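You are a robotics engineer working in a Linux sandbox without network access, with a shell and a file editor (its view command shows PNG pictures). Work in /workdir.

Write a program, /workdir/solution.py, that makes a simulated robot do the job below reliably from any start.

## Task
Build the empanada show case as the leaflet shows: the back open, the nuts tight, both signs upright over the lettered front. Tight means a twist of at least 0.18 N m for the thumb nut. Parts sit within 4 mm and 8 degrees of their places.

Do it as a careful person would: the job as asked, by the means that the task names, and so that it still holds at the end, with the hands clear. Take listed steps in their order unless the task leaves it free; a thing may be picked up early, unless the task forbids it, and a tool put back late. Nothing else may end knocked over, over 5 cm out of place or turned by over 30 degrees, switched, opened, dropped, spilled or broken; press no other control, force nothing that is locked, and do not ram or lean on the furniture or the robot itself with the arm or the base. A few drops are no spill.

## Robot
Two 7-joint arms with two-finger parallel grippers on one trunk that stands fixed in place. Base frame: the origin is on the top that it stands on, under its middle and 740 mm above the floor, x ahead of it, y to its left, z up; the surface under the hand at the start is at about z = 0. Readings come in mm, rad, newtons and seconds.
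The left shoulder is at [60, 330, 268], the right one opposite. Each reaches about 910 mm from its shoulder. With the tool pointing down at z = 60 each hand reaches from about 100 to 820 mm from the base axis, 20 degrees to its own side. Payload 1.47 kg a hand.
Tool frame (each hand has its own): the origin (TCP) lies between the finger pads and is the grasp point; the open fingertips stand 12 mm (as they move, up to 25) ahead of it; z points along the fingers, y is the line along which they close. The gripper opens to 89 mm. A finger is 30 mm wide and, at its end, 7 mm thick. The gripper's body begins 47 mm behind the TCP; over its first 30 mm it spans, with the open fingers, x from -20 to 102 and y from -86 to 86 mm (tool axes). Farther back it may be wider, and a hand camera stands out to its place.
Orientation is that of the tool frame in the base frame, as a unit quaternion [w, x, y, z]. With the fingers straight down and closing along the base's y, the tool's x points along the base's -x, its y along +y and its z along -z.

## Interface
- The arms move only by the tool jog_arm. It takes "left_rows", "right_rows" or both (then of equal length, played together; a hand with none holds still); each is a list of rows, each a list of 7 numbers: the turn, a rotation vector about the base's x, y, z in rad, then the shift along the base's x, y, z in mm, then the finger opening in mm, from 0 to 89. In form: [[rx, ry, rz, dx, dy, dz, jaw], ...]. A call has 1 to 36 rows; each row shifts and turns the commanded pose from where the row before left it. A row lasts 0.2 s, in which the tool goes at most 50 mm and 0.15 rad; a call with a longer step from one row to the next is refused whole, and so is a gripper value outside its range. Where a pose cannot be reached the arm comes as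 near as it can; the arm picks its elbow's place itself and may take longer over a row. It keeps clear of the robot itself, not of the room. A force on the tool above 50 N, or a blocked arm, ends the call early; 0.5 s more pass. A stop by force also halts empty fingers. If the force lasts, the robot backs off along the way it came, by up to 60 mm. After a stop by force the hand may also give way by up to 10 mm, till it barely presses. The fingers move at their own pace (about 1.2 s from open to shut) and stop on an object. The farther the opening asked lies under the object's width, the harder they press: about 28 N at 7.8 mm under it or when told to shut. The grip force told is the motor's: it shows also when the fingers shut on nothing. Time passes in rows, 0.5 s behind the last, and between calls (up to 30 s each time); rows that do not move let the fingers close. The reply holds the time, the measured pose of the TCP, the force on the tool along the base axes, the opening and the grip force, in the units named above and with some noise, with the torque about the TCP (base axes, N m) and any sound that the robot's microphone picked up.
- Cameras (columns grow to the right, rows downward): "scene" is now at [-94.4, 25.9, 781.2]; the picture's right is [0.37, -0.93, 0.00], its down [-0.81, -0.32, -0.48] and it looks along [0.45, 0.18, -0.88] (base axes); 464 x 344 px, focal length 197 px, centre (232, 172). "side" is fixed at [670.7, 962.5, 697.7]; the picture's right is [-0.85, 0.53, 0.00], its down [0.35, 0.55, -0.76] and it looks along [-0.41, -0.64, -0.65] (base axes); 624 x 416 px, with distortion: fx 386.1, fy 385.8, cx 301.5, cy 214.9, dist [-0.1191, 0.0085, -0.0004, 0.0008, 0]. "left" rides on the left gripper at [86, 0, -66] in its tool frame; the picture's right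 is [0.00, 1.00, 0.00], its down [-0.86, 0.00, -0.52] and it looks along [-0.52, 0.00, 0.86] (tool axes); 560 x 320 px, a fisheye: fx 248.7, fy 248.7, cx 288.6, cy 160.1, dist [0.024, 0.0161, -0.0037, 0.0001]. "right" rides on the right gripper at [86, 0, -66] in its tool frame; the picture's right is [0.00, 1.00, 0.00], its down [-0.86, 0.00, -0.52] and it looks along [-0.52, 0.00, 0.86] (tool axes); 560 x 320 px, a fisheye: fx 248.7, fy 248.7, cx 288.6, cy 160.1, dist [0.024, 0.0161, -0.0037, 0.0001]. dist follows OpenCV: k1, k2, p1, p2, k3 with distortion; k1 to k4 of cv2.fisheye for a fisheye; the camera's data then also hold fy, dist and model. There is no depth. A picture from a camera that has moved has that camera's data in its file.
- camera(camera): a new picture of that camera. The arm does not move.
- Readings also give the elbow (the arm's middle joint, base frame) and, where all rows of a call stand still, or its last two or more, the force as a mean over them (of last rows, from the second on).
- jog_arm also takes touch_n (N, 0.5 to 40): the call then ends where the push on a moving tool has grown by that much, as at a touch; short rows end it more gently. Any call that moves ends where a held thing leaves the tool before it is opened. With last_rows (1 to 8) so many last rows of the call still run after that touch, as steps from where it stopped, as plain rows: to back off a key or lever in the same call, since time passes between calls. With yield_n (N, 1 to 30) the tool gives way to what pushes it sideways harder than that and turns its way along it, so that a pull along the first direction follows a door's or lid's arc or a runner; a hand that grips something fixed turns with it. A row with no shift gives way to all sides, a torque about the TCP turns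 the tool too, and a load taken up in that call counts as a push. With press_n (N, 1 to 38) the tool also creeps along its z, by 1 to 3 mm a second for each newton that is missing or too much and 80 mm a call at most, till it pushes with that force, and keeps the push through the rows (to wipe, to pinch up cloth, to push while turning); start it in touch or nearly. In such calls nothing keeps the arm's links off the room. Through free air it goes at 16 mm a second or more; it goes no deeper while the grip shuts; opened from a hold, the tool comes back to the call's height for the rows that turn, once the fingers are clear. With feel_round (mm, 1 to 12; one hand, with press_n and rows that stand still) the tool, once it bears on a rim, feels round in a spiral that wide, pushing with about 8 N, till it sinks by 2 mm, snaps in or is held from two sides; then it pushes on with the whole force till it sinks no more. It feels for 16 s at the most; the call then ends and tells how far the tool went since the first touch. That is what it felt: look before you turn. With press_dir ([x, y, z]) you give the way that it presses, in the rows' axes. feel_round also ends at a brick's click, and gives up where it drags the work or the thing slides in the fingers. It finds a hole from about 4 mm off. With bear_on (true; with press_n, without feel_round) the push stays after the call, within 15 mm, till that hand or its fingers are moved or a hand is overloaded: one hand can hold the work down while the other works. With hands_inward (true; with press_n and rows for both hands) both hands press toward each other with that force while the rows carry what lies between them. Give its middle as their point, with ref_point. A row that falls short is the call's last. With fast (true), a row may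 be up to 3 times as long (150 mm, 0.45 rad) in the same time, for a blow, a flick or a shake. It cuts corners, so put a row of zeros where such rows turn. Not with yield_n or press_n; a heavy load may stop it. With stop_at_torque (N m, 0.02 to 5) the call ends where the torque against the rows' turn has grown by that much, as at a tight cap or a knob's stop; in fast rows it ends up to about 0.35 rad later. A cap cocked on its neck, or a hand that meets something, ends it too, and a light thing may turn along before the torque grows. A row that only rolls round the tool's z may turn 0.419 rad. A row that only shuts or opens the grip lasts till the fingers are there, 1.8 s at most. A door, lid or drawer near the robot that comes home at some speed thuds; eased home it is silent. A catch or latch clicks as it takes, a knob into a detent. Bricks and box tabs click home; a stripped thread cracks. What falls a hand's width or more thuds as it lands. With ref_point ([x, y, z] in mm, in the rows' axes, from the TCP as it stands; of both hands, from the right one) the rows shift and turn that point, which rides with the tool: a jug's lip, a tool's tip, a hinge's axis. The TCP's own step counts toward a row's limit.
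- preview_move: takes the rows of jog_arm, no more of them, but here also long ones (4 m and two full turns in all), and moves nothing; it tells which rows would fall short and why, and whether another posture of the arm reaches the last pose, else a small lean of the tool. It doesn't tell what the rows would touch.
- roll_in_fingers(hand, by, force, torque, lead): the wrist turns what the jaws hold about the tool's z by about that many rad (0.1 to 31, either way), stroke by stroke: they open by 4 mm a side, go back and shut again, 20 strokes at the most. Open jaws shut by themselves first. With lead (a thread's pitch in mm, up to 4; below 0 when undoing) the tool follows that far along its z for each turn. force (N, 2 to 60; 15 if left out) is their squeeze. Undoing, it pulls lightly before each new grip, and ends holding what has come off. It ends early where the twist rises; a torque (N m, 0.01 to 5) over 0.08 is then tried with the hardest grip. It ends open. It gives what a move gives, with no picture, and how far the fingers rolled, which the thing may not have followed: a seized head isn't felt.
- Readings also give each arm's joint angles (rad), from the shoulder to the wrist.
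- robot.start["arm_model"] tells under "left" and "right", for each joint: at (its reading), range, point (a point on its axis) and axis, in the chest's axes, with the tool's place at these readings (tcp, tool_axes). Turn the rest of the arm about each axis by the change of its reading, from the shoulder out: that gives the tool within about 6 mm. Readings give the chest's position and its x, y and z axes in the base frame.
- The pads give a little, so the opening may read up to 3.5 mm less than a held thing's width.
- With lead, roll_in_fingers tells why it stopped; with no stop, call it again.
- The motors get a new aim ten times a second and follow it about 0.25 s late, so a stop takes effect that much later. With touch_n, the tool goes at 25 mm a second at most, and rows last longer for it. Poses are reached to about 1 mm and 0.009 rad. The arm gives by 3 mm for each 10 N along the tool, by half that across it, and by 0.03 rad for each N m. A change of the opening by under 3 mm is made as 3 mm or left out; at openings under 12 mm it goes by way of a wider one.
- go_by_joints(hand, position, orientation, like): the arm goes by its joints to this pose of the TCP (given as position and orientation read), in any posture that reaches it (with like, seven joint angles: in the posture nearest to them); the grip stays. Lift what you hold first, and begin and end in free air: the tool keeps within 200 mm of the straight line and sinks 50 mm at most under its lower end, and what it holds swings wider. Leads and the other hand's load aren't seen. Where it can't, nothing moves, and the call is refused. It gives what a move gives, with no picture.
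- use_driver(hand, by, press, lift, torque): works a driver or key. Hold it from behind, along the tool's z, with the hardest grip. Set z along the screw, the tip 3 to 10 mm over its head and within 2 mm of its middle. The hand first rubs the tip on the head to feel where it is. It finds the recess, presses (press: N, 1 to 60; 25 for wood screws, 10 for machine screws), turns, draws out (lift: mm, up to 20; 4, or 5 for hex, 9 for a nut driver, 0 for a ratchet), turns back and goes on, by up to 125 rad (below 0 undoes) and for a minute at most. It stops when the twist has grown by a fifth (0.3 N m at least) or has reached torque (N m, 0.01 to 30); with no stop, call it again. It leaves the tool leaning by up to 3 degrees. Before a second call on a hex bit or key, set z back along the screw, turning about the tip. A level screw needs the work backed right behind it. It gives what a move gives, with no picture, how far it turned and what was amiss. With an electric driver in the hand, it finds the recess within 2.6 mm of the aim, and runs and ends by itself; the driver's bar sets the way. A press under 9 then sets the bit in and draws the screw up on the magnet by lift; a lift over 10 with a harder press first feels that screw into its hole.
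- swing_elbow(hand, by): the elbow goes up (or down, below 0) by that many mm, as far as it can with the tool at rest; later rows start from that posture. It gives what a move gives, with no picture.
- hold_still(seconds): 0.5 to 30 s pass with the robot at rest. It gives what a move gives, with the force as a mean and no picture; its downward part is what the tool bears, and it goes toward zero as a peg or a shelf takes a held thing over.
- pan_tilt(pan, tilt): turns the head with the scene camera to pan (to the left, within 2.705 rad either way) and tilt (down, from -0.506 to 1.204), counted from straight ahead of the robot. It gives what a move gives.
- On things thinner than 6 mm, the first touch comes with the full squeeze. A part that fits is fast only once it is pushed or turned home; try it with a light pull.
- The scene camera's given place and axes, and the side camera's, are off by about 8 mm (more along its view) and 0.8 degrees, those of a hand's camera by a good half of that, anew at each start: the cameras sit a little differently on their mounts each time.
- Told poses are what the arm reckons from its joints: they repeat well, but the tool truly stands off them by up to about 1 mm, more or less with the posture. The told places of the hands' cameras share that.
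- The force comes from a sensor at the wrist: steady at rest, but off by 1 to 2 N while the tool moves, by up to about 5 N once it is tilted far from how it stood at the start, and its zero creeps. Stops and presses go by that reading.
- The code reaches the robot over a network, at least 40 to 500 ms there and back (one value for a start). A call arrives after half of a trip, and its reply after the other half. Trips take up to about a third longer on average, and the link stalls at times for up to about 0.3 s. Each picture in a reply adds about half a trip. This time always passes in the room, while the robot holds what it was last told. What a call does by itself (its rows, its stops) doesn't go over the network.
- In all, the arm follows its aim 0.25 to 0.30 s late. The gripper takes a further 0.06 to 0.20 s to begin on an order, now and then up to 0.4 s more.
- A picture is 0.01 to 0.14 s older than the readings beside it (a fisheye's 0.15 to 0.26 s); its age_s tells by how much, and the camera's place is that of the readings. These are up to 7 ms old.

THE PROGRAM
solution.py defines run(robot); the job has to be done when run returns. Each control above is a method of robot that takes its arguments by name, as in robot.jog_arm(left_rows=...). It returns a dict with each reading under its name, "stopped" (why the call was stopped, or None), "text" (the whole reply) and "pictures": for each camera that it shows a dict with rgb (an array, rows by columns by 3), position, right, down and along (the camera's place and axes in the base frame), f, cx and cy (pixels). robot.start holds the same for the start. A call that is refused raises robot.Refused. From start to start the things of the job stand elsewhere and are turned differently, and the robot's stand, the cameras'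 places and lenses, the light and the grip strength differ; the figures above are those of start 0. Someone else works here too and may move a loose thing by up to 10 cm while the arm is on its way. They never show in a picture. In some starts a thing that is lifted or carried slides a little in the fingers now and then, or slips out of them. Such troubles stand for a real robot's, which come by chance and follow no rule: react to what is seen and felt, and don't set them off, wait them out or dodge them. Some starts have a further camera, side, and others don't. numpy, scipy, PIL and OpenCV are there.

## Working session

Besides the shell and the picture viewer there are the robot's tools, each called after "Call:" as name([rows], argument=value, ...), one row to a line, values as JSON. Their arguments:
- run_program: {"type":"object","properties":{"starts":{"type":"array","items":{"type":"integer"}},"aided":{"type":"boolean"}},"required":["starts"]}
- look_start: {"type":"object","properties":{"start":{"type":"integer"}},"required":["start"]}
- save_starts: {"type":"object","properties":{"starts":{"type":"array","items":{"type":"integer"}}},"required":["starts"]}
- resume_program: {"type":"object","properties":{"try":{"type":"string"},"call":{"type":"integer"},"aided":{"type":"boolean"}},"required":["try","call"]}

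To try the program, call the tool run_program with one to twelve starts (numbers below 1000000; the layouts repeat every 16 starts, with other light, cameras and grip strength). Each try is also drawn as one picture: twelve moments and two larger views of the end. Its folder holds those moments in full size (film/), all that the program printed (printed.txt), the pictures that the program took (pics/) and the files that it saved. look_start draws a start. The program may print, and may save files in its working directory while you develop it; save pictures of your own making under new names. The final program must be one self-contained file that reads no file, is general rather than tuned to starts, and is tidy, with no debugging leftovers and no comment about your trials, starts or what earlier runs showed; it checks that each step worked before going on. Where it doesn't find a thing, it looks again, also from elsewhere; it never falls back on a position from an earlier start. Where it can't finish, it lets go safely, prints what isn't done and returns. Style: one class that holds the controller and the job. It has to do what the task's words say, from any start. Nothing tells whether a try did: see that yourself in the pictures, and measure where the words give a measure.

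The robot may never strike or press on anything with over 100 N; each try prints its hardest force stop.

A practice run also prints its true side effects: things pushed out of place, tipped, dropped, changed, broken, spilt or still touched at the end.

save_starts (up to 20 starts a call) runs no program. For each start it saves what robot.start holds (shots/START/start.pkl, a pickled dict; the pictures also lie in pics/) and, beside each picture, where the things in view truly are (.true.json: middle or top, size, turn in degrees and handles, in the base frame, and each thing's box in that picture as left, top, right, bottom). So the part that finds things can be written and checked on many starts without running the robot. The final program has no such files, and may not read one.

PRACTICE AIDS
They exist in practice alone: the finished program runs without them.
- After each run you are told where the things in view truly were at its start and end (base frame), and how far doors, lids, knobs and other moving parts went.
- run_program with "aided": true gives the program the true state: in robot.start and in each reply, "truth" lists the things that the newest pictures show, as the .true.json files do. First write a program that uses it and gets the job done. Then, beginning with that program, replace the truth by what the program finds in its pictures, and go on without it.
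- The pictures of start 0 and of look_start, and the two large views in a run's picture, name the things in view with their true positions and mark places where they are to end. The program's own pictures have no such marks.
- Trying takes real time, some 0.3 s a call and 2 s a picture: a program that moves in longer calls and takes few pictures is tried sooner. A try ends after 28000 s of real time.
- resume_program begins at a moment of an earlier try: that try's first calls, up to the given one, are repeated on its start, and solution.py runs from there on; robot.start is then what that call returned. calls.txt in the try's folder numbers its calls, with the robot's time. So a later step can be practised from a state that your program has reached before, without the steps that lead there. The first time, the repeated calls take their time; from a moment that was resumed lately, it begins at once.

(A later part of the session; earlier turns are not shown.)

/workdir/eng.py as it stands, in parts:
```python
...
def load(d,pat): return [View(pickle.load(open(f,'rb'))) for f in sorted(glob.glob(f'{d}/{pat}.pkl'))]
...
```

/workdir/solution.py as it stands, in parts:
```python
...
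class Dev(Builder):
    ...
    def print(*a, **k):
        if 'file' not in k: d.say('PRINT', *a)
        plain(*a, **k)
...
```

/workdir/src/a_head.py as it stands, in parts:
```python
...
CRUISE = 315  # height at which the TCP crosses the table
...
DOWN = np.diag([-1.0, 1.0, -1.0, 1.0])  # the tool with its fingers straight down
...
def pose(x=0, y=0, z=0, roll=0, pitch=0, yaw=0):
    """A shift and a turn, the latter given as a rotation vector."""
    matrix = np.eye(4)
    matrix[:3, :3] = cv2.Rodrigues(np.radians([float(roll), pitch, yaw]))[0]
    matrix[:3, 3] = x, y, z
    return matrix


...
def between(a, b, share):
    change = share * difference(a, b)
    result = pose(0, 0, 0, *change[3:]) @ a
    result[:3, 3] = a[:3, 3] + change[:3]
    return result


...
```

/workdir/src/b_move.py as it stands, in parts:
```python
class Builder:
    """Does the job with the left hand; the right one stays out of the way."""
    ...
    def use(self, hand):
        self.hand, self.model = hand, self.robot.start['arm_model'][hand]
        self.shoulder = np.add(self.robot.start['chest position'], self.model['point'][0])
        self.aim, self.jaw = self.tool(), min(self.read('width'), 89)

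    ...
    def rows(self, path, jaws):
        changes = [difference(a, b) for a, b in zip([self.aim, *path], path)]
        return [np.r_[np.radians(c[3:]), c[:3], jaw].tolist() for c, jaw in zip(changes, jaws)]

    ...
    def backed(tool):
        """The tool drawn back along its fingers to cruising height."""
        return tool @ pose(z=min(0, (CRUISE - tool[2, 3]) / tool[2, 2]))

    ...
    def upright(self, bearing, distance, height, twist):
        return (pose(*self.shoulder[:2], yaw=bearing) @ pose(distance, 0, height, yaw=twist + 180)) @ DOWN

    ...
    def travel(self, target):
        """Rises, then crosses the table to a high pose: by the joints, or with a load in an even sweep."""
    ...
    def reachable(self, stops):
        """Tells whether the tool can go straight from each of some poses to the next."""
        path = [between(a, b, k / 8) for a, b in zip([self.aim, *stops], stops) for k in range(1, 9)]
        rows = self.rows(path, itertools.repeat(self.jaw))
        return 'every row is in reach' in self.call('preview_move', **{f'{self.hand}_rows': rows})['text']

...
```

```bash
cd /workdir; ev(){ ./lg runs/018_start$1/log.txt | grep -B$3 -m${4:-9} -E "$2" | sed -E 's/ T \[[^]]*\]//; s/stop ([0-9]+): the held thing left the tool/LEFT@\1/' | cut -c1-150; }; for n in 49 51 60 61; do echo "#### $n"; ev $n "left the fingers" 4 | grep -v "fit#"; done
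```

```text
#### 49
 184.8 1 [362.4 -122.9 17.6] tw145 w 84.8 F [-0.2 -0.1 0.8]
 186.4 5 [362.4 -122.1 43.7] tw145 w 84.8 F [0.3 0.3 -1.7]
 188.4 7 [362.1 -122.3 314.2] tw145 w 84.8 F [0.3 0. -2.3]
 190.1 11 [414. 23.3 315.7] tw131 w 75.6 F [-0.3 -0.2 0. ] heard: thud LEFT@6
 190.1 PRINT tray: the tray left the fingers
--
 478.4 1 [209.9 498.4 113.3] tw63 w 4.0 F [-0.6 -0.2 -0.1]
 480.0 5 [209.6 498.5 139.8] tw63 w 4.0 F [0.4 0. -1. ]
 481.6 5 [209.3 498.3 315.4] tw63 w 4.0 F [0.4 0.4 -0.6]
 485.4 17 [402.8 301.8 314.9] case[-109.2 -1.3] tw9 w 0.0 F [0.5 0.1 -0.2] heard: thud LEFT@17
 485.4 PRINT short pane: the short pane left the fingers
--
1075.5 1 [126.6 567.6 112.8] tw37 w 4.0 F [0.9 0.1 0.1]
1077.1 5 [126.6 567.5 139.1] tw37 w 4.0 F [0.3 -0.2 -1.2]
1078.8 5 [126.1 567.2 314.7] tw37 w 4.0 F [0.4 -0.2 -1.1]
1080.7 36 [202.7 562.4 315.4] tw10 w 0.0 F [0.2 -0.1 -0.1] heard: thud LEFT@7
1080.7 PRINT short pane: the short pane left the fingers
#### 51
 200.6 1 [395.5 -76.5 59.9] tw-36 w 88.7 F [0.4 0. -0.2]
 203.4 9 t5 [395.5 -76.3 16.8] tw-36 w 88.7 F [0.5 -0.2 -0.2]
 204.9 1 [395.4 -76.3 16.9] tw-36 w 84.7 F [0.4 -0.3 0.1]
 207.3 5 [395.2 -76.2 43.7] tw-36 w 76.0 F [0.2 0.1 -0.5] LEFT@5
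 207.3 PRINT tray: the tray left the fingers
#### 60
 595.9 11 t5 [221.2 519.5 113.4] tw-129 w 23.9 F [0.1 -0.1 0.2]
 598.0 1 [221.4 519.7 113.6] tw-129 w 4.0 F [0.4 -0.1 0.2]
 599.8 5 [221.4 520.1 139.7] tw-129 w 4.0 F [-0.2 -0.1 -1. ]
 601.6 5 [221. 519.5 313.1] tw-129 w 0.0 F [-0.4 -0.1 0.3] LEFT@5
 601.6 PRINT long pane: the long pane left the fingers
--
 729.1 1 [258.5 196.7 53.7] tw-146 w 45.6 F [0.6 -0.2 0. ]
 731.0 5 t5 [259.1 197.3 29. ] tw-146 w 45.6 F [0.5 0. -0.4]
 732.7 1 [259.1 197.3 29.1] tw-146 w 25.7 F [0.5 0.2 -0.2]
 734.4 4 [259.2 197.4 50.7] tw-146 w 16.4 F [0.4 0.1 0.2] LEFT@4
 734.4 PRINT nut: the nut left the fingers
#### 61
 172.5 9 t5 [369.5 -134.2 17.6] tw-41 w 88.7 F [-0.5 0.3 0.1]
 174.0 1 [369.5 -134.4 18. ] tw-41 w 84.7 F [-0.6 0.1 0.2]
 175.6 5 [369.6 -133.9 43.5] tw-41 w 84.7 F [-0.6 0.5 -1.1]
 177.8 7 [369.8 -134. 316.4] tw-41 w 75.7 F [-0.4 0.3 -0.1] heard: thud LEFT@7
 177.8 PRINT tray: the tray left the fingers
--
 321.4 1 [226.7 -134.6 112.9] tw-15 w 24.1 F [-0.5 -0.4 0.4]
 323.0 5 [227.1 -134.9 139.2] tw-15 w 24.1 F [-0.2 -0.3 -1. ]
 324.7 5 [226.6 -134.4 314.7] tw-15 w 24.1 F [-0.4 -0.2 -0.8]
 327.1 11 [396.5 51.2 315.1] tw-56 w 14.5 F [-0.5 -0.3 0.4] heard: thud LEFT@9
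 327.1 PRINT post: the post left the fingers
--
 564.8 1 [244.4 535. 113.6] tw43 w 4.1 F [-1.3 -0.1 0.6]
 566.5 5 [245.2 535.3 139.4] tw43 w 4.1 F [-0.5 0.1 -0.5]
 568.2 5 [244.6 535.1 315.3] tw43 w 4.1 F [-0.4 0.1 -0.1]
 571.8 16 [383.6 317.3 315.4] case[-106.1 -0.7] tw-4 w 0.0 F [-0.1 0.5 0.5] heard: thud LEFT@16
 571.8 PRINT short pane: the short pane left the fingers
```

```bash
cd /workdir; c(){ sed -E 's/ T \[[^]]*\]//; s/stop ([0-9]+): the held thing left the tool/LEFT@\1/' | cut -c1-${1:-200}; }; for p in "51 nut" "55 post" "63 nut"; do set -- $p; echo "#### $1"; ./lg runs/018_start$1/log.txt | grep -B11 -m1 "$2: the arm could not" | c 230; done; echo; grep -a -E "spot tray" runs/018_start*/log.txt | awk '!s[$1]++' | sort -u -t: -k1,1 | cut -c1-90
```

```text
#### 51
1374.1 prev 24 [243.2 175.5 314.5] case[30. -137.8] tw-20 w 46.4 F [0.3 -0.2 -1. ] left hand would fall short: row 7,8 (row 7: the arm would meet the robot's body; short by 17.0 mm and 0.0 rad; another posture of the arm reaches t
1379.2 go_b [243.4 175.3 314.8] case[30.3 -137.7] tw160 w 46.4 F [-0.3 -0.4 -0.9]
1379.2 prev 24 [243.4 175.3 314.8] case[30.3 -137.7] tw160 w 46.4 F [-0.3 -0.4 -0.9] left hand would fall short: row 7,8 (row 7: the arm would meet the robot's body; short by 17.0 mm and 0.0 rad; another posture of the arm reaches
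1383.7 go_b [258.8 381.2 315.2] tw16 w 46.4 F [-0.1 0.1 -1.3]
1383.7 prev 24 [258.8 381.2 315.2] tw16 w 46.4 F [-0.1 0.1 -1.3] left hand would fall short: row 7,8 (row 7: the arm would meet the robot's body; short by 14.0 mm and 0.0 rad; another posture of the arm reaches the last pose)
1386.2 go_b [240.7 239.7 314.9] case[-33.8 -130.5] tw-18 w 46.4 F [0. -0.2 -1. ]
1386.2 prev 24 [240.7 239.7 314.9] case[-33.8 -130.5] tw-18 w 46.4 F [0. -0.2 -1. ] left hand would fall short: row 7,8 (row 7: the arm would meet the robot's body; short by 19.0 mm and 0.0 rad; another posture of the arm reaches 
1388.8 go_b [270.8 352.3 315.2] tw9 w 46.4 F [-0.2 -0.2 -1.4]
1388.8 prev 24 [270.8 352.3 315.2] tw9 w 46.4 F [-0.2 -0.2 -1.4] left hand would fall short: row 8 (row 8: the arm would meet the robot's body; short by 32.0 mm and 0.0 rad; another posture of the arm reaches the last pose)
1390.8 go_b [240. 404.7 315. ] tw22 w 46.4 F [-0.1 -0.4 -1.2]
1390.8 prev 24 [240. 404.7 315. ] tw22 w 46.4 F [-0.1 -0.4 -1.2] left hand would fall short: row 7,8 (row 7: the arm would meet the robot's body; short by 35.0 mm and 0.0 rad; another posture of the arm reaches the last pose)
1390.8 PRINT nut: the arm could not reach
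#### 55
 377.8 3 [435.5 329.9 162.7] case[-101.7 61.8] tw100 w 41.5 F [0.8 0. -0.3]
 379.3 4 [436. 329.8 315. ] case[-101.6 62.3] tw100 w 41.5 F [0.6 -0.1 -0.5]
 380.6 fit#80 base v40 q0.71 [391.3 219.2] d [0.1 -0.1 0.5] vs truth [-0.7 -0.8] 0.0 z0 tilt 0
 380.6 fit#81 post v40 q0.92 [434.3 330. ] d [0.4 -0.4 -0.6] vs truth [-0.7 -0. ] -0.6 z27 tilt 0
 380.6 ===== post [-102. -62.]
 383.9 go_b [129.2 -7.9 315.5] tw165 w 41.5 F [0.8 0.5 -0.3]
 385.4 fit#82 post v41 q0.81 [117.6 -197.9] d [1.8 -0.1 -0.9] vs truth [-0.4 2.1] -1.3 z8 tilt 0
 388.2 6 [121.5 -150.2 154.2] tw168 w 41.5 F [0.8 0.4 -0.2]
 389.4 fit#83 post v42 q0.56 [118.3 -198.3] d [-0.3 -0.8 1.6] vs truth [0.3 1.7] 0.3 z8 tilt 0
 390.8 1 [120.5 -150.9 154.6] tw170 w 41.5 F [0.4 0.5 -0.6]
 392.2 11 t5 [120.6 -158.4 147.6] tw170 w 41.5 F [0.7 0.6 -0.2] left hand out of reach,approached as far as the arm can: row 3 (row 3: joint 1 at its end (1 is at the shoulder); short by 4.0 mm and 0.0 rad)
 392.2 PRINT post: the arm could not reach
#### 63
 803.6 prev 24 [168.2 238.6 314.9] tw-110 w 46.4 F [-0.1 0.2 -0.1] left hand would fall short: row 6,7,8 (row 6: joint 2,4 at its end (1 is at the shoulder); short by 19.0 mm and 0.0 rad; another posture of the arm reaches the las
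 805.0 go_b [186.3 214.7 315.2] tw-93 w 46.4 F [-0.2 0.1 -0.4]
 805.0 prev 24 [186.3 214.7 315.2] tw-93 w 46.4 F [-0.2 0.1 -0.4] left hand would fall short: row 8 (row 8: the arm would meet the robot's body; short by 29.0 mm and 0.0 rad; another posture of the arm reaches the last pose)
 809.0 go_b [184. 444.5 314.9] tw77 w 46.4 F [0. -0.1 -0.4]
 809.0 prev 24 [184. 444.5 314.9] tw77 w 46.4 F [0. -0.1 -0.4] left hand would fall short: row 7,8 (row 7: joint 2,4 at its end (1 is at the shoulder); short by 32.0 mm and 0.0 rad; another posture of the arm reaches the last pose
 813.8 go_b [183.6 444. 314.9] tw-103 w 46.4 F [0.1 0.1 -0.2]
 813.8 prev 24 [183.6 444. 314.9] tw-103 w 46.4 F [0.1 0.1 -0.2] left hand would fall short: row 7,8 (row 7: joint 2,4 at its end (1 is at the shoulder); short by 32.0 mm and 0.0 rad; another posture of the arm reaches the last po
 820.3 go_b [218.5 326. 314.9] tw152 w 46.4 F [-0.3 0.4 -0.2]
 820.3 prev 24 [218.5 326. 314.9] tw152 w 46.4 F [-0.3 0.4 -0.2] left hand would fall short: row 5,6,7,8 (row 5: the arm would meet the robot's body; short by 11.0 mm and 0.0 rad; another posture of the arm reaches the last pose)
 822.8 go_b [186.3 379.6 315.2] tw114 w 46.4 F [-0.3 0.3 -0.3]
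 822.8 prev 24 [186.3 379.6 315.2] tw114 w 46.4 F [-0.3 0.3 -0.3] left hand would fall short: row 5,6,7,8 (row 5: joint 2,4 at its end (1 is at the shoulder); short by 16.0 mm and 0.0 rad; another posture of the arm reaches the la
 822.8 PRINT nut: the arm could not reach

runs/018_start48/log.txt:  65.2  spot tray 0.47[ 388. -112.]
runs/018_start49/log.txt:  66.9  spot tray 0.56[ 364. -120.]
runs/018_start50/log.txt:  65.1  spot tray 0.62[ 376. -148.]
runs/018_start51/log.txt:  75.8  spot tray 0.46[396. -80.]
runs/018_start55/log.txt:  68.1  spot tray 0.57[ 424. -140.]
runs/018_start56/log.txt:  61.7  spot tray 0.59[ 384. -124.]
runs/018_start57/log.txt:  65.6  spot tray 0.67[ 416. -124.]
runs/018_start58/log.txt:  68.7  spot tray 0.64[ 420. -172.]
runs/018_start60/log.txt:  72.0  spot tray 0.54[ 388. -100.]
runs/018_start61/log.txt:  61.3  spot tray 0.60[ 372. -136.]
runs/018_start62/log.txt:  75.2  spot tray 0.55[ 380. -120.]
runs/018_start63/log.txt:  63.9  spot tray 0.43[ 40. -20.]
```

```bash
cd /workdir; cat src/a_head.py src/b_move.py src/b_see.py src/c_job.py > solution.py; cat >> solution.py <<'E'

import re, pickle
def run(robot):
    s=Builder(robot); s.use('right'); s.travel(s.upright(-65,470,CRUISE+85,35)); s.use('left'); out=[]
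    for cam in (0,180):
      for d in (75,95,120,150):
        for a in (0,35):
          line=[]
          for lean in (12,22,30,38,46):
            side=1 if cam==0 else -1
            g=pose(*s.shoulder[:2],yaw=-30)@pose(d,0,5,yaw=a+cam)@pose(pitch=side*lean)@pose(-10*side,0,25)@DOWN
            try:
                s.travel(s.backed(g))
                path=[between(s.aim,g,k/12) for k in range(1,13)]
                t=robot.preview_move(left_rows=s.rows(path,itertools.repeat(46)))['text']
                m=re.search(r'fall short: row (\d+).*?: (.*?); short by',t)
                r='ok' if 'every row is in reach' in t else m.group(1)+m.group(2)[:9].replace(' ','')+m.group(2)[-4:]
            except Exception as e: r='X'
            line.append(r); out.append((g,r))
          print(cam,d,a,*line)
    pickle.dump(out,open('reach.pkl','wb'))
E
python3 - <<'E'
import pickle,numpy as np
np.set_printoptions(precision=2,suppress=True)
m=pickle.load(open('/workdir/shots/0/start.pkl','rb'))['arm_model']['left']
for k in m: print(k,np.array(m[k]).round(2).tolist())
E
```

```text
at [-0.69, -0.41, 0.06, 2.07, 0.02, 1.49, 2.5]
range [[-3.05, 3.05], [-2.02, 2.06], [-3.05, 3.05], [-0.05, 3.16], [-3.05, 3.05], [-1.66, 3.11], [-3.05, 3.05]]
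point [[60.0, 330.0, 0.0], [60.0, 330.0, 0.0], [-30.3, 255.8, 268.7], [8.7, 284.0, 289.6], [289.4, 489.5, 337.7], [289.4, 489.5, 337.7], [350.5, 534.7, 240.7]]
axis [[0.0, 0.0, -1.0], [-0.63, 0.77, 0.0], [0.31, 0.25, -0.92], [-0.59, 0.8, 0.02], [-0.8, -0.59, 0.08], [-0.59, 0.8, -0.0], [0.0, 0.0, 1.0]]Traceback (most recent call last):
  File "<stdin>", line 4, in <module>
numpy._core._exceptions._UFuncOutputCastingError: Cannot cast ufunc 'multiply' output from dtype('float64') to dtype('bool') with casting rule 'same_kind'
```

Call:
run_program(starts=[0], aided=true)

```text
start 0: the program ran to its end; ended at 190 s after 162 calls; force stops 0; side effects: none; picture: runs/019_start0/film.png
truly, at the start (base frame, mm): show case base middle [400.0, 195.0, 84.0], turned -93.0 degrees; tea light middle [331.0, 29.0, 8.0], turned -100.0 degrees; tea light middle [449.0, 29.0, 8.0], turned -87.0 degrees; warming tray middle [391.0, -110.0, 10.0], turned -112.0 degrees; slotted post middle [130.0, -38.0, 68.0], turned -79.0 degrees; slotted post middle [141.0, -97.0, 68.0], turned -79.0 degrees; slotted post middle [152.0, -156.0, 68.0], turned -79.0 degrees; slotted post middle [164.0, -215.0, 68.0], turned -79.0 degrees; long pane middle [208.0, 504.0, 67.0], turned -121.0 degrees; short pane middle [146.0, 488.0, 67.0], turned -121.0 degrees; short pane middle [154.0, 589.0, 67.0], turned -121.0 degrees; show case roof middle [456.0, 511.0, 17.0], turned -103.0 degrees; black flavour sign middle [189.0, 78.0, 30.0], turned -63.0 degrees; yellow flavour sign middle [232.0, 100.0, 30.0], turned -63.0 degrees; thumb nut middle [102.0, 246.0, 7.0], turned -112.0 degrees; thumb nut middle [252.0, 221.0, 7.0], turned -89.0 degrees
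truly, at the end (base frame, mm): show case base middle [400.0, 195.0, 84.0], turned -93.0 degrees; tea light middle [331.0, 29.0, 8.0], turned -100.0 degrees; tea light middle [449.0, 29.0, 8.0], turned -87.0 degrees; warming tray middle [391.0, -110.0, 10.0], turned -112.0 degrees; slotted post middle [130.0, -38.0, 68.0], turned -79.0 degrees; slotted post middle [141.0, -97.0, 68.0], turned -79.0 degrees; slotted post middle [152.0, -156.0, 68.0], turned -79.0 degrees; slotted post middle [164.0, -215.0, 68.0], turned -79.0 degrees; long pane middle [208.0, 504.0, 67.0], turned -121.0 degrees; short pane middle [146.0, 488.0, 67.0], turned -121.0 degrees; short pane middle [154.0, 589.0, 67.0], turned -121.0 degrees; show case roof middle [456.0, 511.0, 17.0], turned -103.0 degrees; black flavour sign middle [189.0, 78.0, 30.0], turned -63.0 degrees; yellow flavour sign middle [232.0, 100.0, 30.0], turned -63.0 degrees; thumb nut middle [102.0, 246.0, 7.0], turned -112.0 degrees; thumb nut middle [252.0, 221.0, 7.0], turned -89.0 degrees
0 75 0 4thearmwbody 6thearmwbody 10thearmwbody 11thearmwbody 12thearmwbody
0 75 35 4thearmwbody 6thearmwbody 9thearmwbody 11thearmwbody 11thearmwbody
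0 95 0 4thearmwbody 8thearmwbody 11thearmwbody 12thearmwbody ok
0 95 35 5thearmwbody 9thearmwbody 11thearmwbody 12thearmwbody 12thearmwbody
0 120 0 5thearmwbody 11thearmwbody ok ok ok
0 120 35 8thearmwbody ok ok ok ok
0 150 0 10thearmwbody ok ok ok ok
0 150 35 ok ok ok ok ok
180 75 0 6thearmwbody 11joint4ader) 12thearmwbody 12thearmwbody 12thearmwbody
180 75 35 6thearmwbody 9thearmwbody 10thearmwbody 11thearmwbody 11thearmwbody
180 95 0 10thearmwbody ok ok ok ok
180 95 35 9thearmwbody 10thearmwbody 11thearmwbody 12thearmwbody 12thearmwbody
180 120 0 12thearmwbody ok ok ok ok
180 120 35 11thearmwbody ok ok ok ok
180 150 0 ok ok ok ok ok
180 150 35 ok ok ok ok ok
```

```bash
cd /workdir && ./mk.sh && cat mk.sh && wc -l src/*.py && cat src/a_head.py
```

```text
1217 solution.py
#!/bin/bash
# mk.sh [final | python expression for ONLY]
cd /workdir; cat src/a_head.py src/b_move.py src/b_see.py src/c_job.py > solution.py
if [ "$1" != final ]; then cat src/dev.py >> solution.py; echo "ONLY = ${1:-None}" >> solution.py; fi
python3 -m py_compile solution.py && wc -l solution.py
  271 src/a_head.py
  210 src/b_move.py
  203 src/b_see.py
  432 src/c_job.py
  100 src/dev.py
 1216 total
"""Builds the empanada show case.

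Things are found in the pictures of a hand camera: roughly by colour and shape on
a plan of the table, then exactly by fitting their edges. Lengths are in mm and
angles in degrees. Poses are 4 x 4 matrices in the robot's base frame. A thing's
own frame lies in the middle of its underside, with x along its length; the case
has its lettered front towards its -y.
"""
import itertools
from contextlib import suppress
from types import SimpleNamespace

import cv2
import numpy as np
from numpy.linalg import inv, norm
from scipy.optimize import least_squares
from scipy.spatial.transform import Rotation

# Half length, half width and height.
SIZE = {
    'base': (120, 80, 27), 'roof': (120, 80, 8), 'tray': (75, 42.5, 20),
    'tea light': (19, 19, 16), 'nut': (13, 13, 13), 'post': (12, 12, 120),
    'long pane': (94.5, 2, 118), 'short pane': (54.5, 2, 118),
    'black sign': (28, 3, 44), 'yellow sign': (28, 3, 44),
    'post rack': (113.5, 20, 8), 'pane rack': (109, 56, 8), 'sign rack': (39, 39.5, 8),
}
ROUND = ('tea light', 'nut')
PANES = ('long pane', 'short pane')
SIGNS = ('black sign', 'yellow sign')
RACKS = {
    'pane rack': [('long pane', 0, 45), ('short pane', 45, 0), ('short pane', -45, -45)],
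    'post rack': [('post', x, 0) for x in (-90, -30, 30, 90)],
    'sign rack': [('yellow sign', 0, 24), ('black sign', 0, -24)],
}
RODS = [(102, -62), (102, 62), (-102, 62), (-102, -62)]
RINGS = (-28, 28)
HOLDERS = {'black sign': (-42, -52), 'yellow sign': (42, -52)}
HANDLE = 4  # how far the roof's handle lies behind its middle
DECK, LEDGE, EAVES, ROOF_TOP, HOLDER_TOP, ROD_TOP = 27, 53, 147, 155, 166, 167  # heights of the case
PITCH = 1.0  # of the rods' thread
TIGHT = 0.27  # N m

# Height of the TCP over the thing's underside, its width there, and the opening to come with.
GRASP = {
    'tea light': (31, 38, 58), 'tray': (16.5, 85, 89), 'post': (105, 24, 42),
    'long pane': (105, 4, 24), 'short pane': (105, 4, 24), 'roof': (37, 20, 46),
    'nut': (28.5, 26, 46), 'black sign': (46, 6, 24), 'yellow sign': (46, 6, 24),
}
SEARCH = (0, 1.2, -1.2, 2.4, -2.4, 0.6, -0.6, 3.6, -3.6)  # sideways offsets at which a slot is tried
CRUISE = 315  # height at which the TCP crosses the table
SURVEY = [(400, 560, 180), (300, 400, 90), (400, 300, 180), (300, 200, -90),
          (220, -20, -90), (300, -170, 180), (380, 0, 180)]  # x, y and yaw of the hand

# Colour contrasts that mark an edge; ANY takes every change of colour.
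RED, WARM, YELLOW, DARK, BLACK, ANY = (1, -.5, -.5), (1, 0, -1), (.3, .7, -1), (-.5, -.5, 0), (-1.3, 0, .8), (0, 0, 0)

DOWN = np.diag([-1.0, 1.0, -1.0, 1.0])  # the tool with its fingers straight down
TABLE = ((0, -360), (640, 720))  # the area in which things are sought
BENCH = ((210, -120), (330, 560))  # the area in which things may be set down


class Trouble(Exception):
    """A step did not go as planned."""


class OutOfReach(Trouble):
    """The arm could not follow."""


class Thing(SimpleNamespace):
    """A part or a rack: its kind, its pose, and the other things, if any, that show where it is."""

    def __init__(self, kind, where, marks=None):
        super().__init__(kind=kind, where=where, marks=marks)


def pose(x=0, y=0, z=0, roll=0, pitch=0, yaw=0):
    """A shift and a turn, the latter given as a rotation vector."""
    matrix = np.eye(4)
    matrix[:3, :3] = cv2.Rodrigues(np.radians([float(roll), pitch, yaw]))[0]
    matrix[:3, 3] = x, y, z
    return matrix


def at(frame, points):
    return np.asarray(points, float) @ frame[:3, :3].T + frame[:3, 3]


def heading(frame):
    return np.degrees(np.arctan2(frame[1, 0], frame[0, 0]))


def apart(a, b):
    """Distance of two poses in plan."""
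    return norm(a[:2, 3] - b[:2, 3])


def difference(a, b):
    """The shift and the rotation vector that lead from pose a to pose b."""
    return np.r_[b[:3, 3] - a[:3, 3], Rotation.from_matrix(b[:3, :3] @ a[:3, :3].T).as_rotvec(degrees=True)]


def between(a, b, share):
    change = share * difference(a, b)
    result = pose(0, 0, 0, *change[3:]) @ a
    result[:3, 3] = a[:3, 3] + change[:3]
    return result


def turns(kind):
    """The turns about the upright after which a thing has the same outline."""
    return range(0, 360, 15 if kind in ROUND else 90 if kind in ('post', 'sign rack') else 180)


def ramp(value, zero, one):
    return np.clip((value - zero) / (one - zero), 0, 1)


def fingertip(opening):
    """How far the fingertips stand ahead of the TCP."""
    return np.interp(opening, (0, 26, 38, 60, 89), (24.7, 25.2, 24.2, 21.0, 12.2))


def block(low, high, step):
    """Points that fill a box."""
    axes = [np.linspace(a, b, int(np.ceil((b - a) / step)) + 1) for a, b in zip(low, high)]
    return np.stack(np.meshgrid(*axes), -1).reshape(-1, len(axes))


def hand_points(opening):
    """Points that fill the hand and its camera, in the tool's frame."""
    gap, tip = opening / 2, fingertip(opening)
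    finger = np.vstack([block((-15, gap, tip - 14), (15, gap + 8, tip), 6),
                        block((-15, gap, tip - 40), (15, gap + 16, tip - 14), 8),
                        block((-15, gap, -47), (15, gap + 44, tip - 42), 8)])
    boxes = [((-22, -42 - gap, -77), (22, 42 + gap, -47)), ((-42, -58, -250), (42, 58, -77)),
             ((70, -17, -100), (115, 17, -47)), ((-57, -20, -135), (100, 20, -77))]
    return np.vstack([finger, finger * [1, -1, 1], *(block(low, high, 10) for low, high in boxes)])


def bulk(kind):
    """Upright boxes that hold a thing: rows of x, y, half length, half width and height."""
    boxes = [(0, 0, *SIZE[kind])]
    if kind == 'base':
        boxes += [(x, y, 3, 3, ROD_TOP) for x, y in RODS] + [(x, 0, 12, 48, LEDGE + 9) for x in (-70, 70)]
    if kind == 'roof':
        boxes += [(0, HANDLE, 28, 10, 34)] + [(x, y, 32, 7, 19) for x, y in HOLDERS.values()]
    return boxes


def moved(frame, edges):
    return np.c_[at(frame, edges[:, :3]), edges[:, 3:6] @ frame[:3, :3].T, edges[:, 6:]]


# An edge is a row of point, direction and contrast, with the thing on its left.

def line(a, b, count, contrast=ANY):
    a, b = np.array(a, float), np.array(b, float)
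    share = (np.arange(count)[:, None] + 0.5) / count
    return np.hstack([a + share * (b - a), np.tile([*(b - a) / norm(b - a), *contrast], (count, 1))])


def circle(x, y, z, radius, count, contrast=ANY):
    angle = np.linspace(0, 2 * np.pi, count, endpoint=False)
    c, s, o = np.cos(angle), np.sin(angle), np.zeros(count)
    return np.c_[x + radius * c, y + radius * s, z + o, -s, c, o, np.tile(contrast, (count, 1))]


def rounded(edges, radius, eye):
    """The outline, seen from the eye, of edges that are rounded by a radius."""
    outward = np.cross(edges[:, 3:6], eye - edges[:, :3])
    return np.c_[edges[:, :3] + radius * outward / norm(outward, axis=1)[:, None], edges[:, 3:]]


def tube(axis, radius, eye):
    return rounded(np.vstack([axis, axis * [1, 1, 1, -1, -1, -1, 1, 1, 1]]), radius, eye)


def rim(half_x, half_y, top, inset, step, contrast=ANY, foot=None, eye=None, x=0, y=0):
    """The sides of a rectangle; with a foot, those that face the eye are taken down there."""
    sides = []
    for normal, out, half in (((1, 0), half_x, half_y), ((0, 1), half_y, half_x),
                              ((-1, 0), half_x, half_y), ((0, -1), half_y, half_x)):
        middle = np.array([x + out * normal[0], y + out * normal[1], top], float)
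        if foot is not None and (eye - middle)[:2] @ normal > 0:
            middle[2] = foot
        along = np.array([-normal[1], normal[0], 0]) * max(half - inset, 0.5)
        sides.append(line(middle - along, middle + along, max(2, int(2 * norm(along) / step)), contrast))
    return np.vstack(sides)


def flanks(half_x, half_y, low, high, count, eye, contrast=ANY):
    """The two upright edges that bound a box as seen from the eye."""
    corners = np.array(list(itertools.product((-half_x, half_x), (-half_y, half_y))))
    sight = (corners - eye[:2]) @ [1, 1j]
    bearing = np.angle(sight / -(eye[0] + 1j * eye[1]))
    left, right = corners[bearing.argmax()], corners[bearing.argmin()]
    return np.vstack([line((*left, high), (*left, low), count, contrast),
                      line((*right, low), (*right, high), count, contrast)])


def outline(kind, eye):
    """The edges of a thing that show from an eye, both in the thing's frame."""
    if kind == 'ring':
        return tube(circle(0, 0, 3, 21.9, 20, YELLOW), 2.2, eye)
    if kind == 'rod':
        return tube(line((0, 0, 60), (0, 0, 150), 14), 2.8, eye)
    if kind == 'rod tip':
        return np.vstack([tube(line((0, 0, 155), (0, 0, 165), 5), 2.8, eye), circle(0, 0, ROD_TOP, 2.5, 8)])
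    half_x, half_y, height = SIZE[kind]
    if kind == 'base':
        bound = rim(half_x - 2.8, half_y - 2.8, height - 2.8, 28, 4, RED, 3.8, eye)
        facing = bound[bound[:, 2] < 10, :]
        brow = np.c_[facing[:, :2] + 1.8 * facing[:, [4, 3]] * [1, -1], np.full(len(facing), height - 0.7), facing[:, 3:]]
        return np.vstack([rounded(bound, 2.8, eye), brow])
    if kind == 'roof':
        return np.vstack([rounded(rim(half_x - 0.5, half_y - 0.5, height - 0.5, 4, 5, WARM, 0.5, eye), 0.5, eye)]
                         + [rim(28.7, 3.6, HOLDER_TOP - EAVES, 1.5, 3, DARK, x=x, y=y) for x, y in HOLDERS.values()])
    if kind in RACKS:
        return rim(half_x, half_y, height, 4, 4, WARM, 0, eye)
    if kind == 'tray':
        sides, corners = rim(73.8, 41, height - 0.2, 8, 5, DARK), circle(0, 0, height - 0.2, 6.5, 48, DARK)
        corners[:, :2] += np.sign(corners[:, :2]) * [67.3, 34.5]
        wall_shows = np.cross(sides[:, 3:6], eye - sides[:, :3])[:, 2] > 0.05 * eye[2]
        return np.vstack([sides[wall_shows], corners[np.arange(48) % 12 > 0]])
    if kind in ROUND:
        foot = circle(0, 0, 0, half_x, 40)
        facing = ((eye - foot[:, :3]) * foot[:, :3])[:, :2].sum(1) > 0
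        hole = [circle(0, 0, height, 3, 16)] if kind == 'nut' else []
        return np.vstack([circle(0, 0, height, half_x - 0.3, 40), foot[facing][::2], *hole])
    if kind == 'post':
        quarter = np.vstack([line((11.7, -11, height), (11.7, -4, height), 4),
                             line((11.7, 4, height), (11.7, 11, height), 4),
                             line((11, -3.2, height), (8, -3.2, height), 2),
                             line((8, 3.2, height), (11, 3.2, height), 2),
                             line((6.8, -2.5, height), (6.8, 2.5, height), 2),
                             line((3.7, 2.8, height), (3.7, -2.8, height), 3)])
        return np.vstack([moved(pose(yaw=turn), quarter) for turn in turns(kind)]
                         + [flanks(11.8, 11.8, 4, height - 4, 16, eye)])
    if kind in PANES:
        x = half_x - 13.6
        return tube(np.vstack([line((-x, 0, 30), (-x, 0, 98), 16, RED), line((x, 0, 30), (x, 0, 98), 16, RED),
                               line((6 - x, 0, 109.5), (x - 6, 0, 109.5), 24, RED)]), 2.2, eye)
    contrast = YELLOW if kind == 'yellow sign' else BLACK
    top = rim(half_x - 0.3, half_y - 0.3, height, 1, 2.5, contrast)
    far = np.cross(top[:, 3:6], eye - top[:, :3])[:, 2] > 0
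    return np.vstack([top[far], flanks(half_x - 0.2, half_y - 0.2, 14, height - 2, 12, eye, contrast)])


def stencil(kind):
    """How a thing looks from above: rows of (tint, height, weight, points in plan)."""
    half_x, half_y, height = SIZE[kind]
    margin = 8 if kind in ROUND else 14
    points = block((-half_x - margin, -half_y - margin), (half_x + margin, half_y + margin), margin / 10)
    if kind in ROUND:
        beyond = norm(points, axis=1) - half_x
    else:
        beyond = (abs(points) - [half_x, half_y]).max(1)
    inside, around = points[beyond < -1], points[(beyond > 3) & (beyond < margin)]
    if kind == 'tea light':
        return [('ring', height, 0.8, points[abs(beyond) < 1]), ('cream', height, 0.4, inside),
                ('cream', height, -0.4, around), ('warm', height, -1, inside), ('dark', height, -0.5, inside)]
    if kind == 'nut':
        return [('ring', height, 0.5, points[abs(beyond) < 1]), ('yellow', height, 0.6, inside),
                ('warm', height, -0.8, around)]
    tint = {'base': 'red', 'tray': 'dark'}.get(kind, 'wood')
    rows = [(tint, height, 1, inside), (tint, height, -1, around)]
    if kind == 'roof':
        front = block((-74, -59), (74, -45), 1)
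        rows += [('yellow', 19, 0.3, front), ('yellow', 19, -0.3, -front)]
    return rows
```

```bash
cd /workdir && cat src/b_move.py
```

```text
class Builder:
    """Does the job with the left hand; the right one stays out of the way."""

    def __init__(self, robot):
        self.robot = robot
        self.reading = dict(robot.start)
        self.mount = np.eye(4)  # the camera's true place, seen from the told one
        self.white = None  # the camera's colour cast
        self.case = None  # pose of the base
        self.loose, self.built = [], []  # things on the table, and on the case in its frame
        self.held = self.hold = None  # the thing in the hand, and its pose in the tool's frame
        self.use('left')

    # ---------------------------------------------------------------- moving

    def use(self, hand):
        self.hand, self.model = hand, self.robot.start['arm_model'][hand]
        self.shoulder = np.add(self.robot.start['chest position'], self.model['point'][0])
        self.aim, self.jaw = self.tool(), min(self.read('width'), 89)

    def call(self, control, **arguments):
        reply = getattr(self.robot, control)(**arguments)
        self.reading.update(reply)
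        return reply

    def read(self, name):
        return self.reading[f'{self.hand}_{name}']

    def tool(self):
        """The measured pose of the tool."""
        tool = pose(*self.read('position'))
        tool[:3, :3] = Rotation.from_quat(np.roll(self.read('orientation'), -1)).as_matrix()
        return tool

    def rows(self, path, jaws):
        changes = [difference(a, b) for a, b in zip([self.aim, *path], path)]
        return [np.r_[np.radians(c[3:]), c[:3], jaw].tolist() for c, jaw in zip(changes, jaws)]

    def follow(self, path, jaws=None, **options):
        """Leads the tool through a path of one pose a row; tells whether nothing stopped it."""
        jaws = jaws or [self.jaw] * len(path)
        for first in range(0, len(path), 36):
            start, part = self.aim, path[first:first + 36]
            reply = self.call('jog_arm', **{f'{self.hand}_rows': self.rows(part, jaws[first:])}, **options)
            self.aim, self.jaw = part[-1], jaws[first + len(part) - 1]
            short = 'out of reach' in reply['text']
            if "on the row's line" in reply['text']:
                passed = [between(a, b, k / 20) for a, b in zip([start, *part], part) for k in range(21)]
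                self.aim = min(passed, key=lambda where: norm(difference(where, self.tool())))
            elif reply['stopped'] or short or 'press_n' in options:
                self.aim = self.tool()
            if self.held and not self.gripping(self.held.kind):
                raise Trouble(f'the {self.held.kind} left the fingers')
            if short:
                raise OutOfReach('the arm could not reach')
            if reply['stopped']:
                return False
        return True

    def straight(self, target, step):
        change = difference(self.aim, target)
        count = int(max(norm(change[:3]) / step, norm(change[3:]) / min(step, 8))) + 1
        return [between(self.aim, target, (k + 1) / count) for k in range(count)]

    def move(self, target, step=40):
        """Moves straight through free air."""
        for _ in range(2):
            if not self.follow(self.straight(target, step)):
                raise Trouble('the hand met something')
            miss = difference(target, self.tool())
            if norm(miss[:3]) < 2 and norm(miss[3:]) < 1:
                return
            self.aim = self.tool()  # a press has left the commanded pose elsewhere

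    def touch(self, target, force=3, step=3):
        """Moves slowly and straight; tells whether the tool touched something on its way."""
        return not self.follow(self.straight(target, step), touch_n=force)

    def feel(self, radius):
        """Feels round for the way in, pressing down."""
        self.follow([self.aim] * 3, press_n=8, feel_round=radius)

    def grip(self, opening):
        self.follow([self.aim], [float(np.clip(opening, 0, 89))])

    def gripping(self, kind):
        return -2.5 < self.read('width') - GRASP[kind][1] < 2

    @staticmethod
    def backed(tool):
        """The tool drawn back along its fingers to cruising height."""
        return tool @ pose(z=min(0, (CRUISE - tool[2, 3]) / tool[2, 2]))

    def polar(self, tool):
        """A pose as bearing and distance from the shoulder, height, and twist of the wrist."""
        x, y = tool[:2, 3] - self.shoulder[:2]
        bearing, yaw = np.degrees([np.arctan2(y, x), np.arctan2(-tool[0, 1], tool[1, 1])])
        return np.array([bearing, np.hypot(x, y), tool[2, 3], (yaw - bearing) % 360 - 180])

    def upright(self, bearing, distance, height, twist):
        return (pose(*self.shoulder[:2], yaw=bearing) @ pose(distance, 0, height, yaw=twist + 180)) @ DOWN

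    def posture(self, target):
        """Joint angles for a pose, with the elbow over the line from shoulder to hand."""
        points, axes = np.array(self.model['point']), np.array(self.model['axis'])
        home = pose(*self.model['tcp'])
        home[:3, :3] = np.transpose(self.model['tool_axes'])

        def miss(angles):
            arm = pose(*self.robot.start['chest position'])
            for turn, point, axis in zip(np.degrees(angles - self.model['at']), points, axes):
                arm = arm @ pose(*point, *turn * axis) @ pose(*-point)
            return np.r_[((arm @ home - target) / [1, 1, 1, 300]).ravel(), angles[2]]

        bearing, _, _, twist = np.radians(self.polar(target))
        return least_squares(miss, [bearing * axes[0, 2], 0, 0, 1.8, 0, 1.4, twist * axes[6, 2]]).x

    def rise(self):
        """Draws the hand back to cruising height, if need be towards the middle of the table."""
        for share in (0, 0.2, 0.5):
            if self.aim[2, 3] < CRUISE - 3:
                target = self.backed(self.aim)
                target[:2, 3] += share * (np.mean(TABLE, 0) - target[:2, 3])
                with suppress(OutOfReach):
                    self.move(target)

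    def travel(self, target):
        """Rises, then crosses the table to a high pose: by the joints, or with a load in an even sweep."""
        self.rise()
        if not self.held:
            turn = np.roll(Rotation.from_matrix(target[:3, :3]).as_quat(), 1)
            try:
                stopped = self.call('go_by_joints', hand=self.hand, position=target[:3, 3].tolist(),
                                    orientation=turn.tolist(), like=self.posture(target).tolist())['stopped']
                self.aim = self.tool() if stopped else target
                if not stopped:
                    return
            except self.robot.Refused:
                pass
        start, end = self.polar(self.aim), self.polar(target)
        leans = inv(self.upright(*start)) @ self.aim, inv(self.upright(*end)) @ target

        def sweep(shares):
            return [self.upright(*start + share * (end - start)) @ between(*leans, share) for share in shares]

        coarse = sweep(np.linspace(0, 1, 11))
        pace = max(max(norm(change[:3]) / 46, norm(change[3:]) / 8) for change in map(difference, coarse, coarse[1:]))
        speeds = np.r_[0.3, 0.7, np.ones(max(0, int(10 * pace))), 0.7, 0.3]
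        if not self.follow(sweep(np.cumsum(speeds) / speeds.sum())):
            raise Trouble('the hand met something')

    # ---------------------------------------------------------------- choosing poses

    def room(self, points, ignore=None):
        """How far some points keep from the things and from the robot's own upright parts."""
        things = [(thing.kind, thing.where) for thing in self.loose if thing is not ignore]
        things += [(thing.kind, self.case @ thing.where) for thing in self.built] + [('base', self.case)]
        middle, gaps = points.mean(0), []
        for kind, where in things:
            if norm(where[:2, 3] - middle[:2]) < 380:
                local = at(inv(where), points)
                gaps += [(abs(local - [x, y, -999]) - [half_x, half_y, top + 999]).max(1).min()
                         for x, y, half_x, half_y, top in bulk(kind)]
        x, y, z = self.shoulder
        for x, y, radius, low, high in ((x, y, 50, 0, z + 60), (x, y, 64, 0, 12), (x, -y, 64, 0, z),
                                        (x, -y, 135, z - 90, z + 130), (0, 0, 25, 0, 800), (20, 0, 55, 0, 115)):
            gaps.append(np.max([norm(points[:, :2] - [x, y], axis=1) - radius,
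                                low - points[:, 2], points[:, 2] - high], 0).min())
        return min(gaps)

    def clearance(self, tool, opening, ignore):
        """The room that the hand has in a pose; its camera also has to clear the table."""
        return min(self.room(at(tool, hand_points(opening)), ignore), at(tool, [115, 0, -47])[2])

    def strain(self, tool):
        """How ill a pose suits the arm, in the same coin as millimetres of missing room."""
        flange = at(tool, [0, 0, -247]) - self.shoulder
        outward = np.r_[flange[:2], 0] - tool[:3, 2] * (flange[:2] @ tool[:2, 2])
        reach = norm(flange - 76 * outward / norm(outward))
        twist = abs(self.polar(tool)[3])
        return max(0, 165 - reach) / 2 + max(0, reach - 630) * 2 + max(0, twist - 150) + 99 * (twist > 168)

    def ranked(self, tools, opening, ignore=None):
        """Poses of the tool, best first: with room, easy for the arm, upright, and the camera away from the leaflet."""
        def cost(tool):
            way = [between(tool, self.backed(tool), share) for share in ((0, 1) if tool[2, 2] < -0.999 else (0, .2, .5, 1))]
            room = min(self.clearance(where, opening, ignore) for where in way[:-1])
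            lean = np.degrees(np.arccos(min(1, -tool[2, 2])))
            return (max(0, 20 - room) + 6 * max(0, 4 - room) + max(map(self.strain, way))
                    + 12 * (lean > 8) + lean / 5 + 6 * max(0, tool[0, 0]) * ramp(tool[0, 3], 250, 350)
                    + abs(self.polar(tool)[3] - self.polar(self.aim)[3]) / 120)

        return sorted(tools, key=cost)

    def reachable(self, stops):
        """Tells whether the tool can go straight from each of some poses to the next."""
        path = [between(a, b, k / 8) for a, b in zip([self.aim, *stops], stops) for k in range(1, 9)]
        rows = self.rows(path, itertools.repeat(self.jaw))
        return 'every row is in reach' in self.call('preview_move', **{f'{self.hand}_rows': rows})['text']

    def go_over(self, tools, opening, ignore=None, lift=0):
        """Brings the hand high over the best of some poses that it can reach and leave, and returns that pose."""
        for tool in self.ranked(tools, opening, ignore)[:8]:
            with suppress(OutOfReach):
                self.travel(pose(z=CRUISE - tool[2, 3]) @ tool if self.held else self.backed(tool))
                if self.reachable([tool, pose(z=lift) @ tool, self.backed(pose(z=lift) @ tool)]):
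                    return tool
        raise OutOfReach('the arm could not reach')
```

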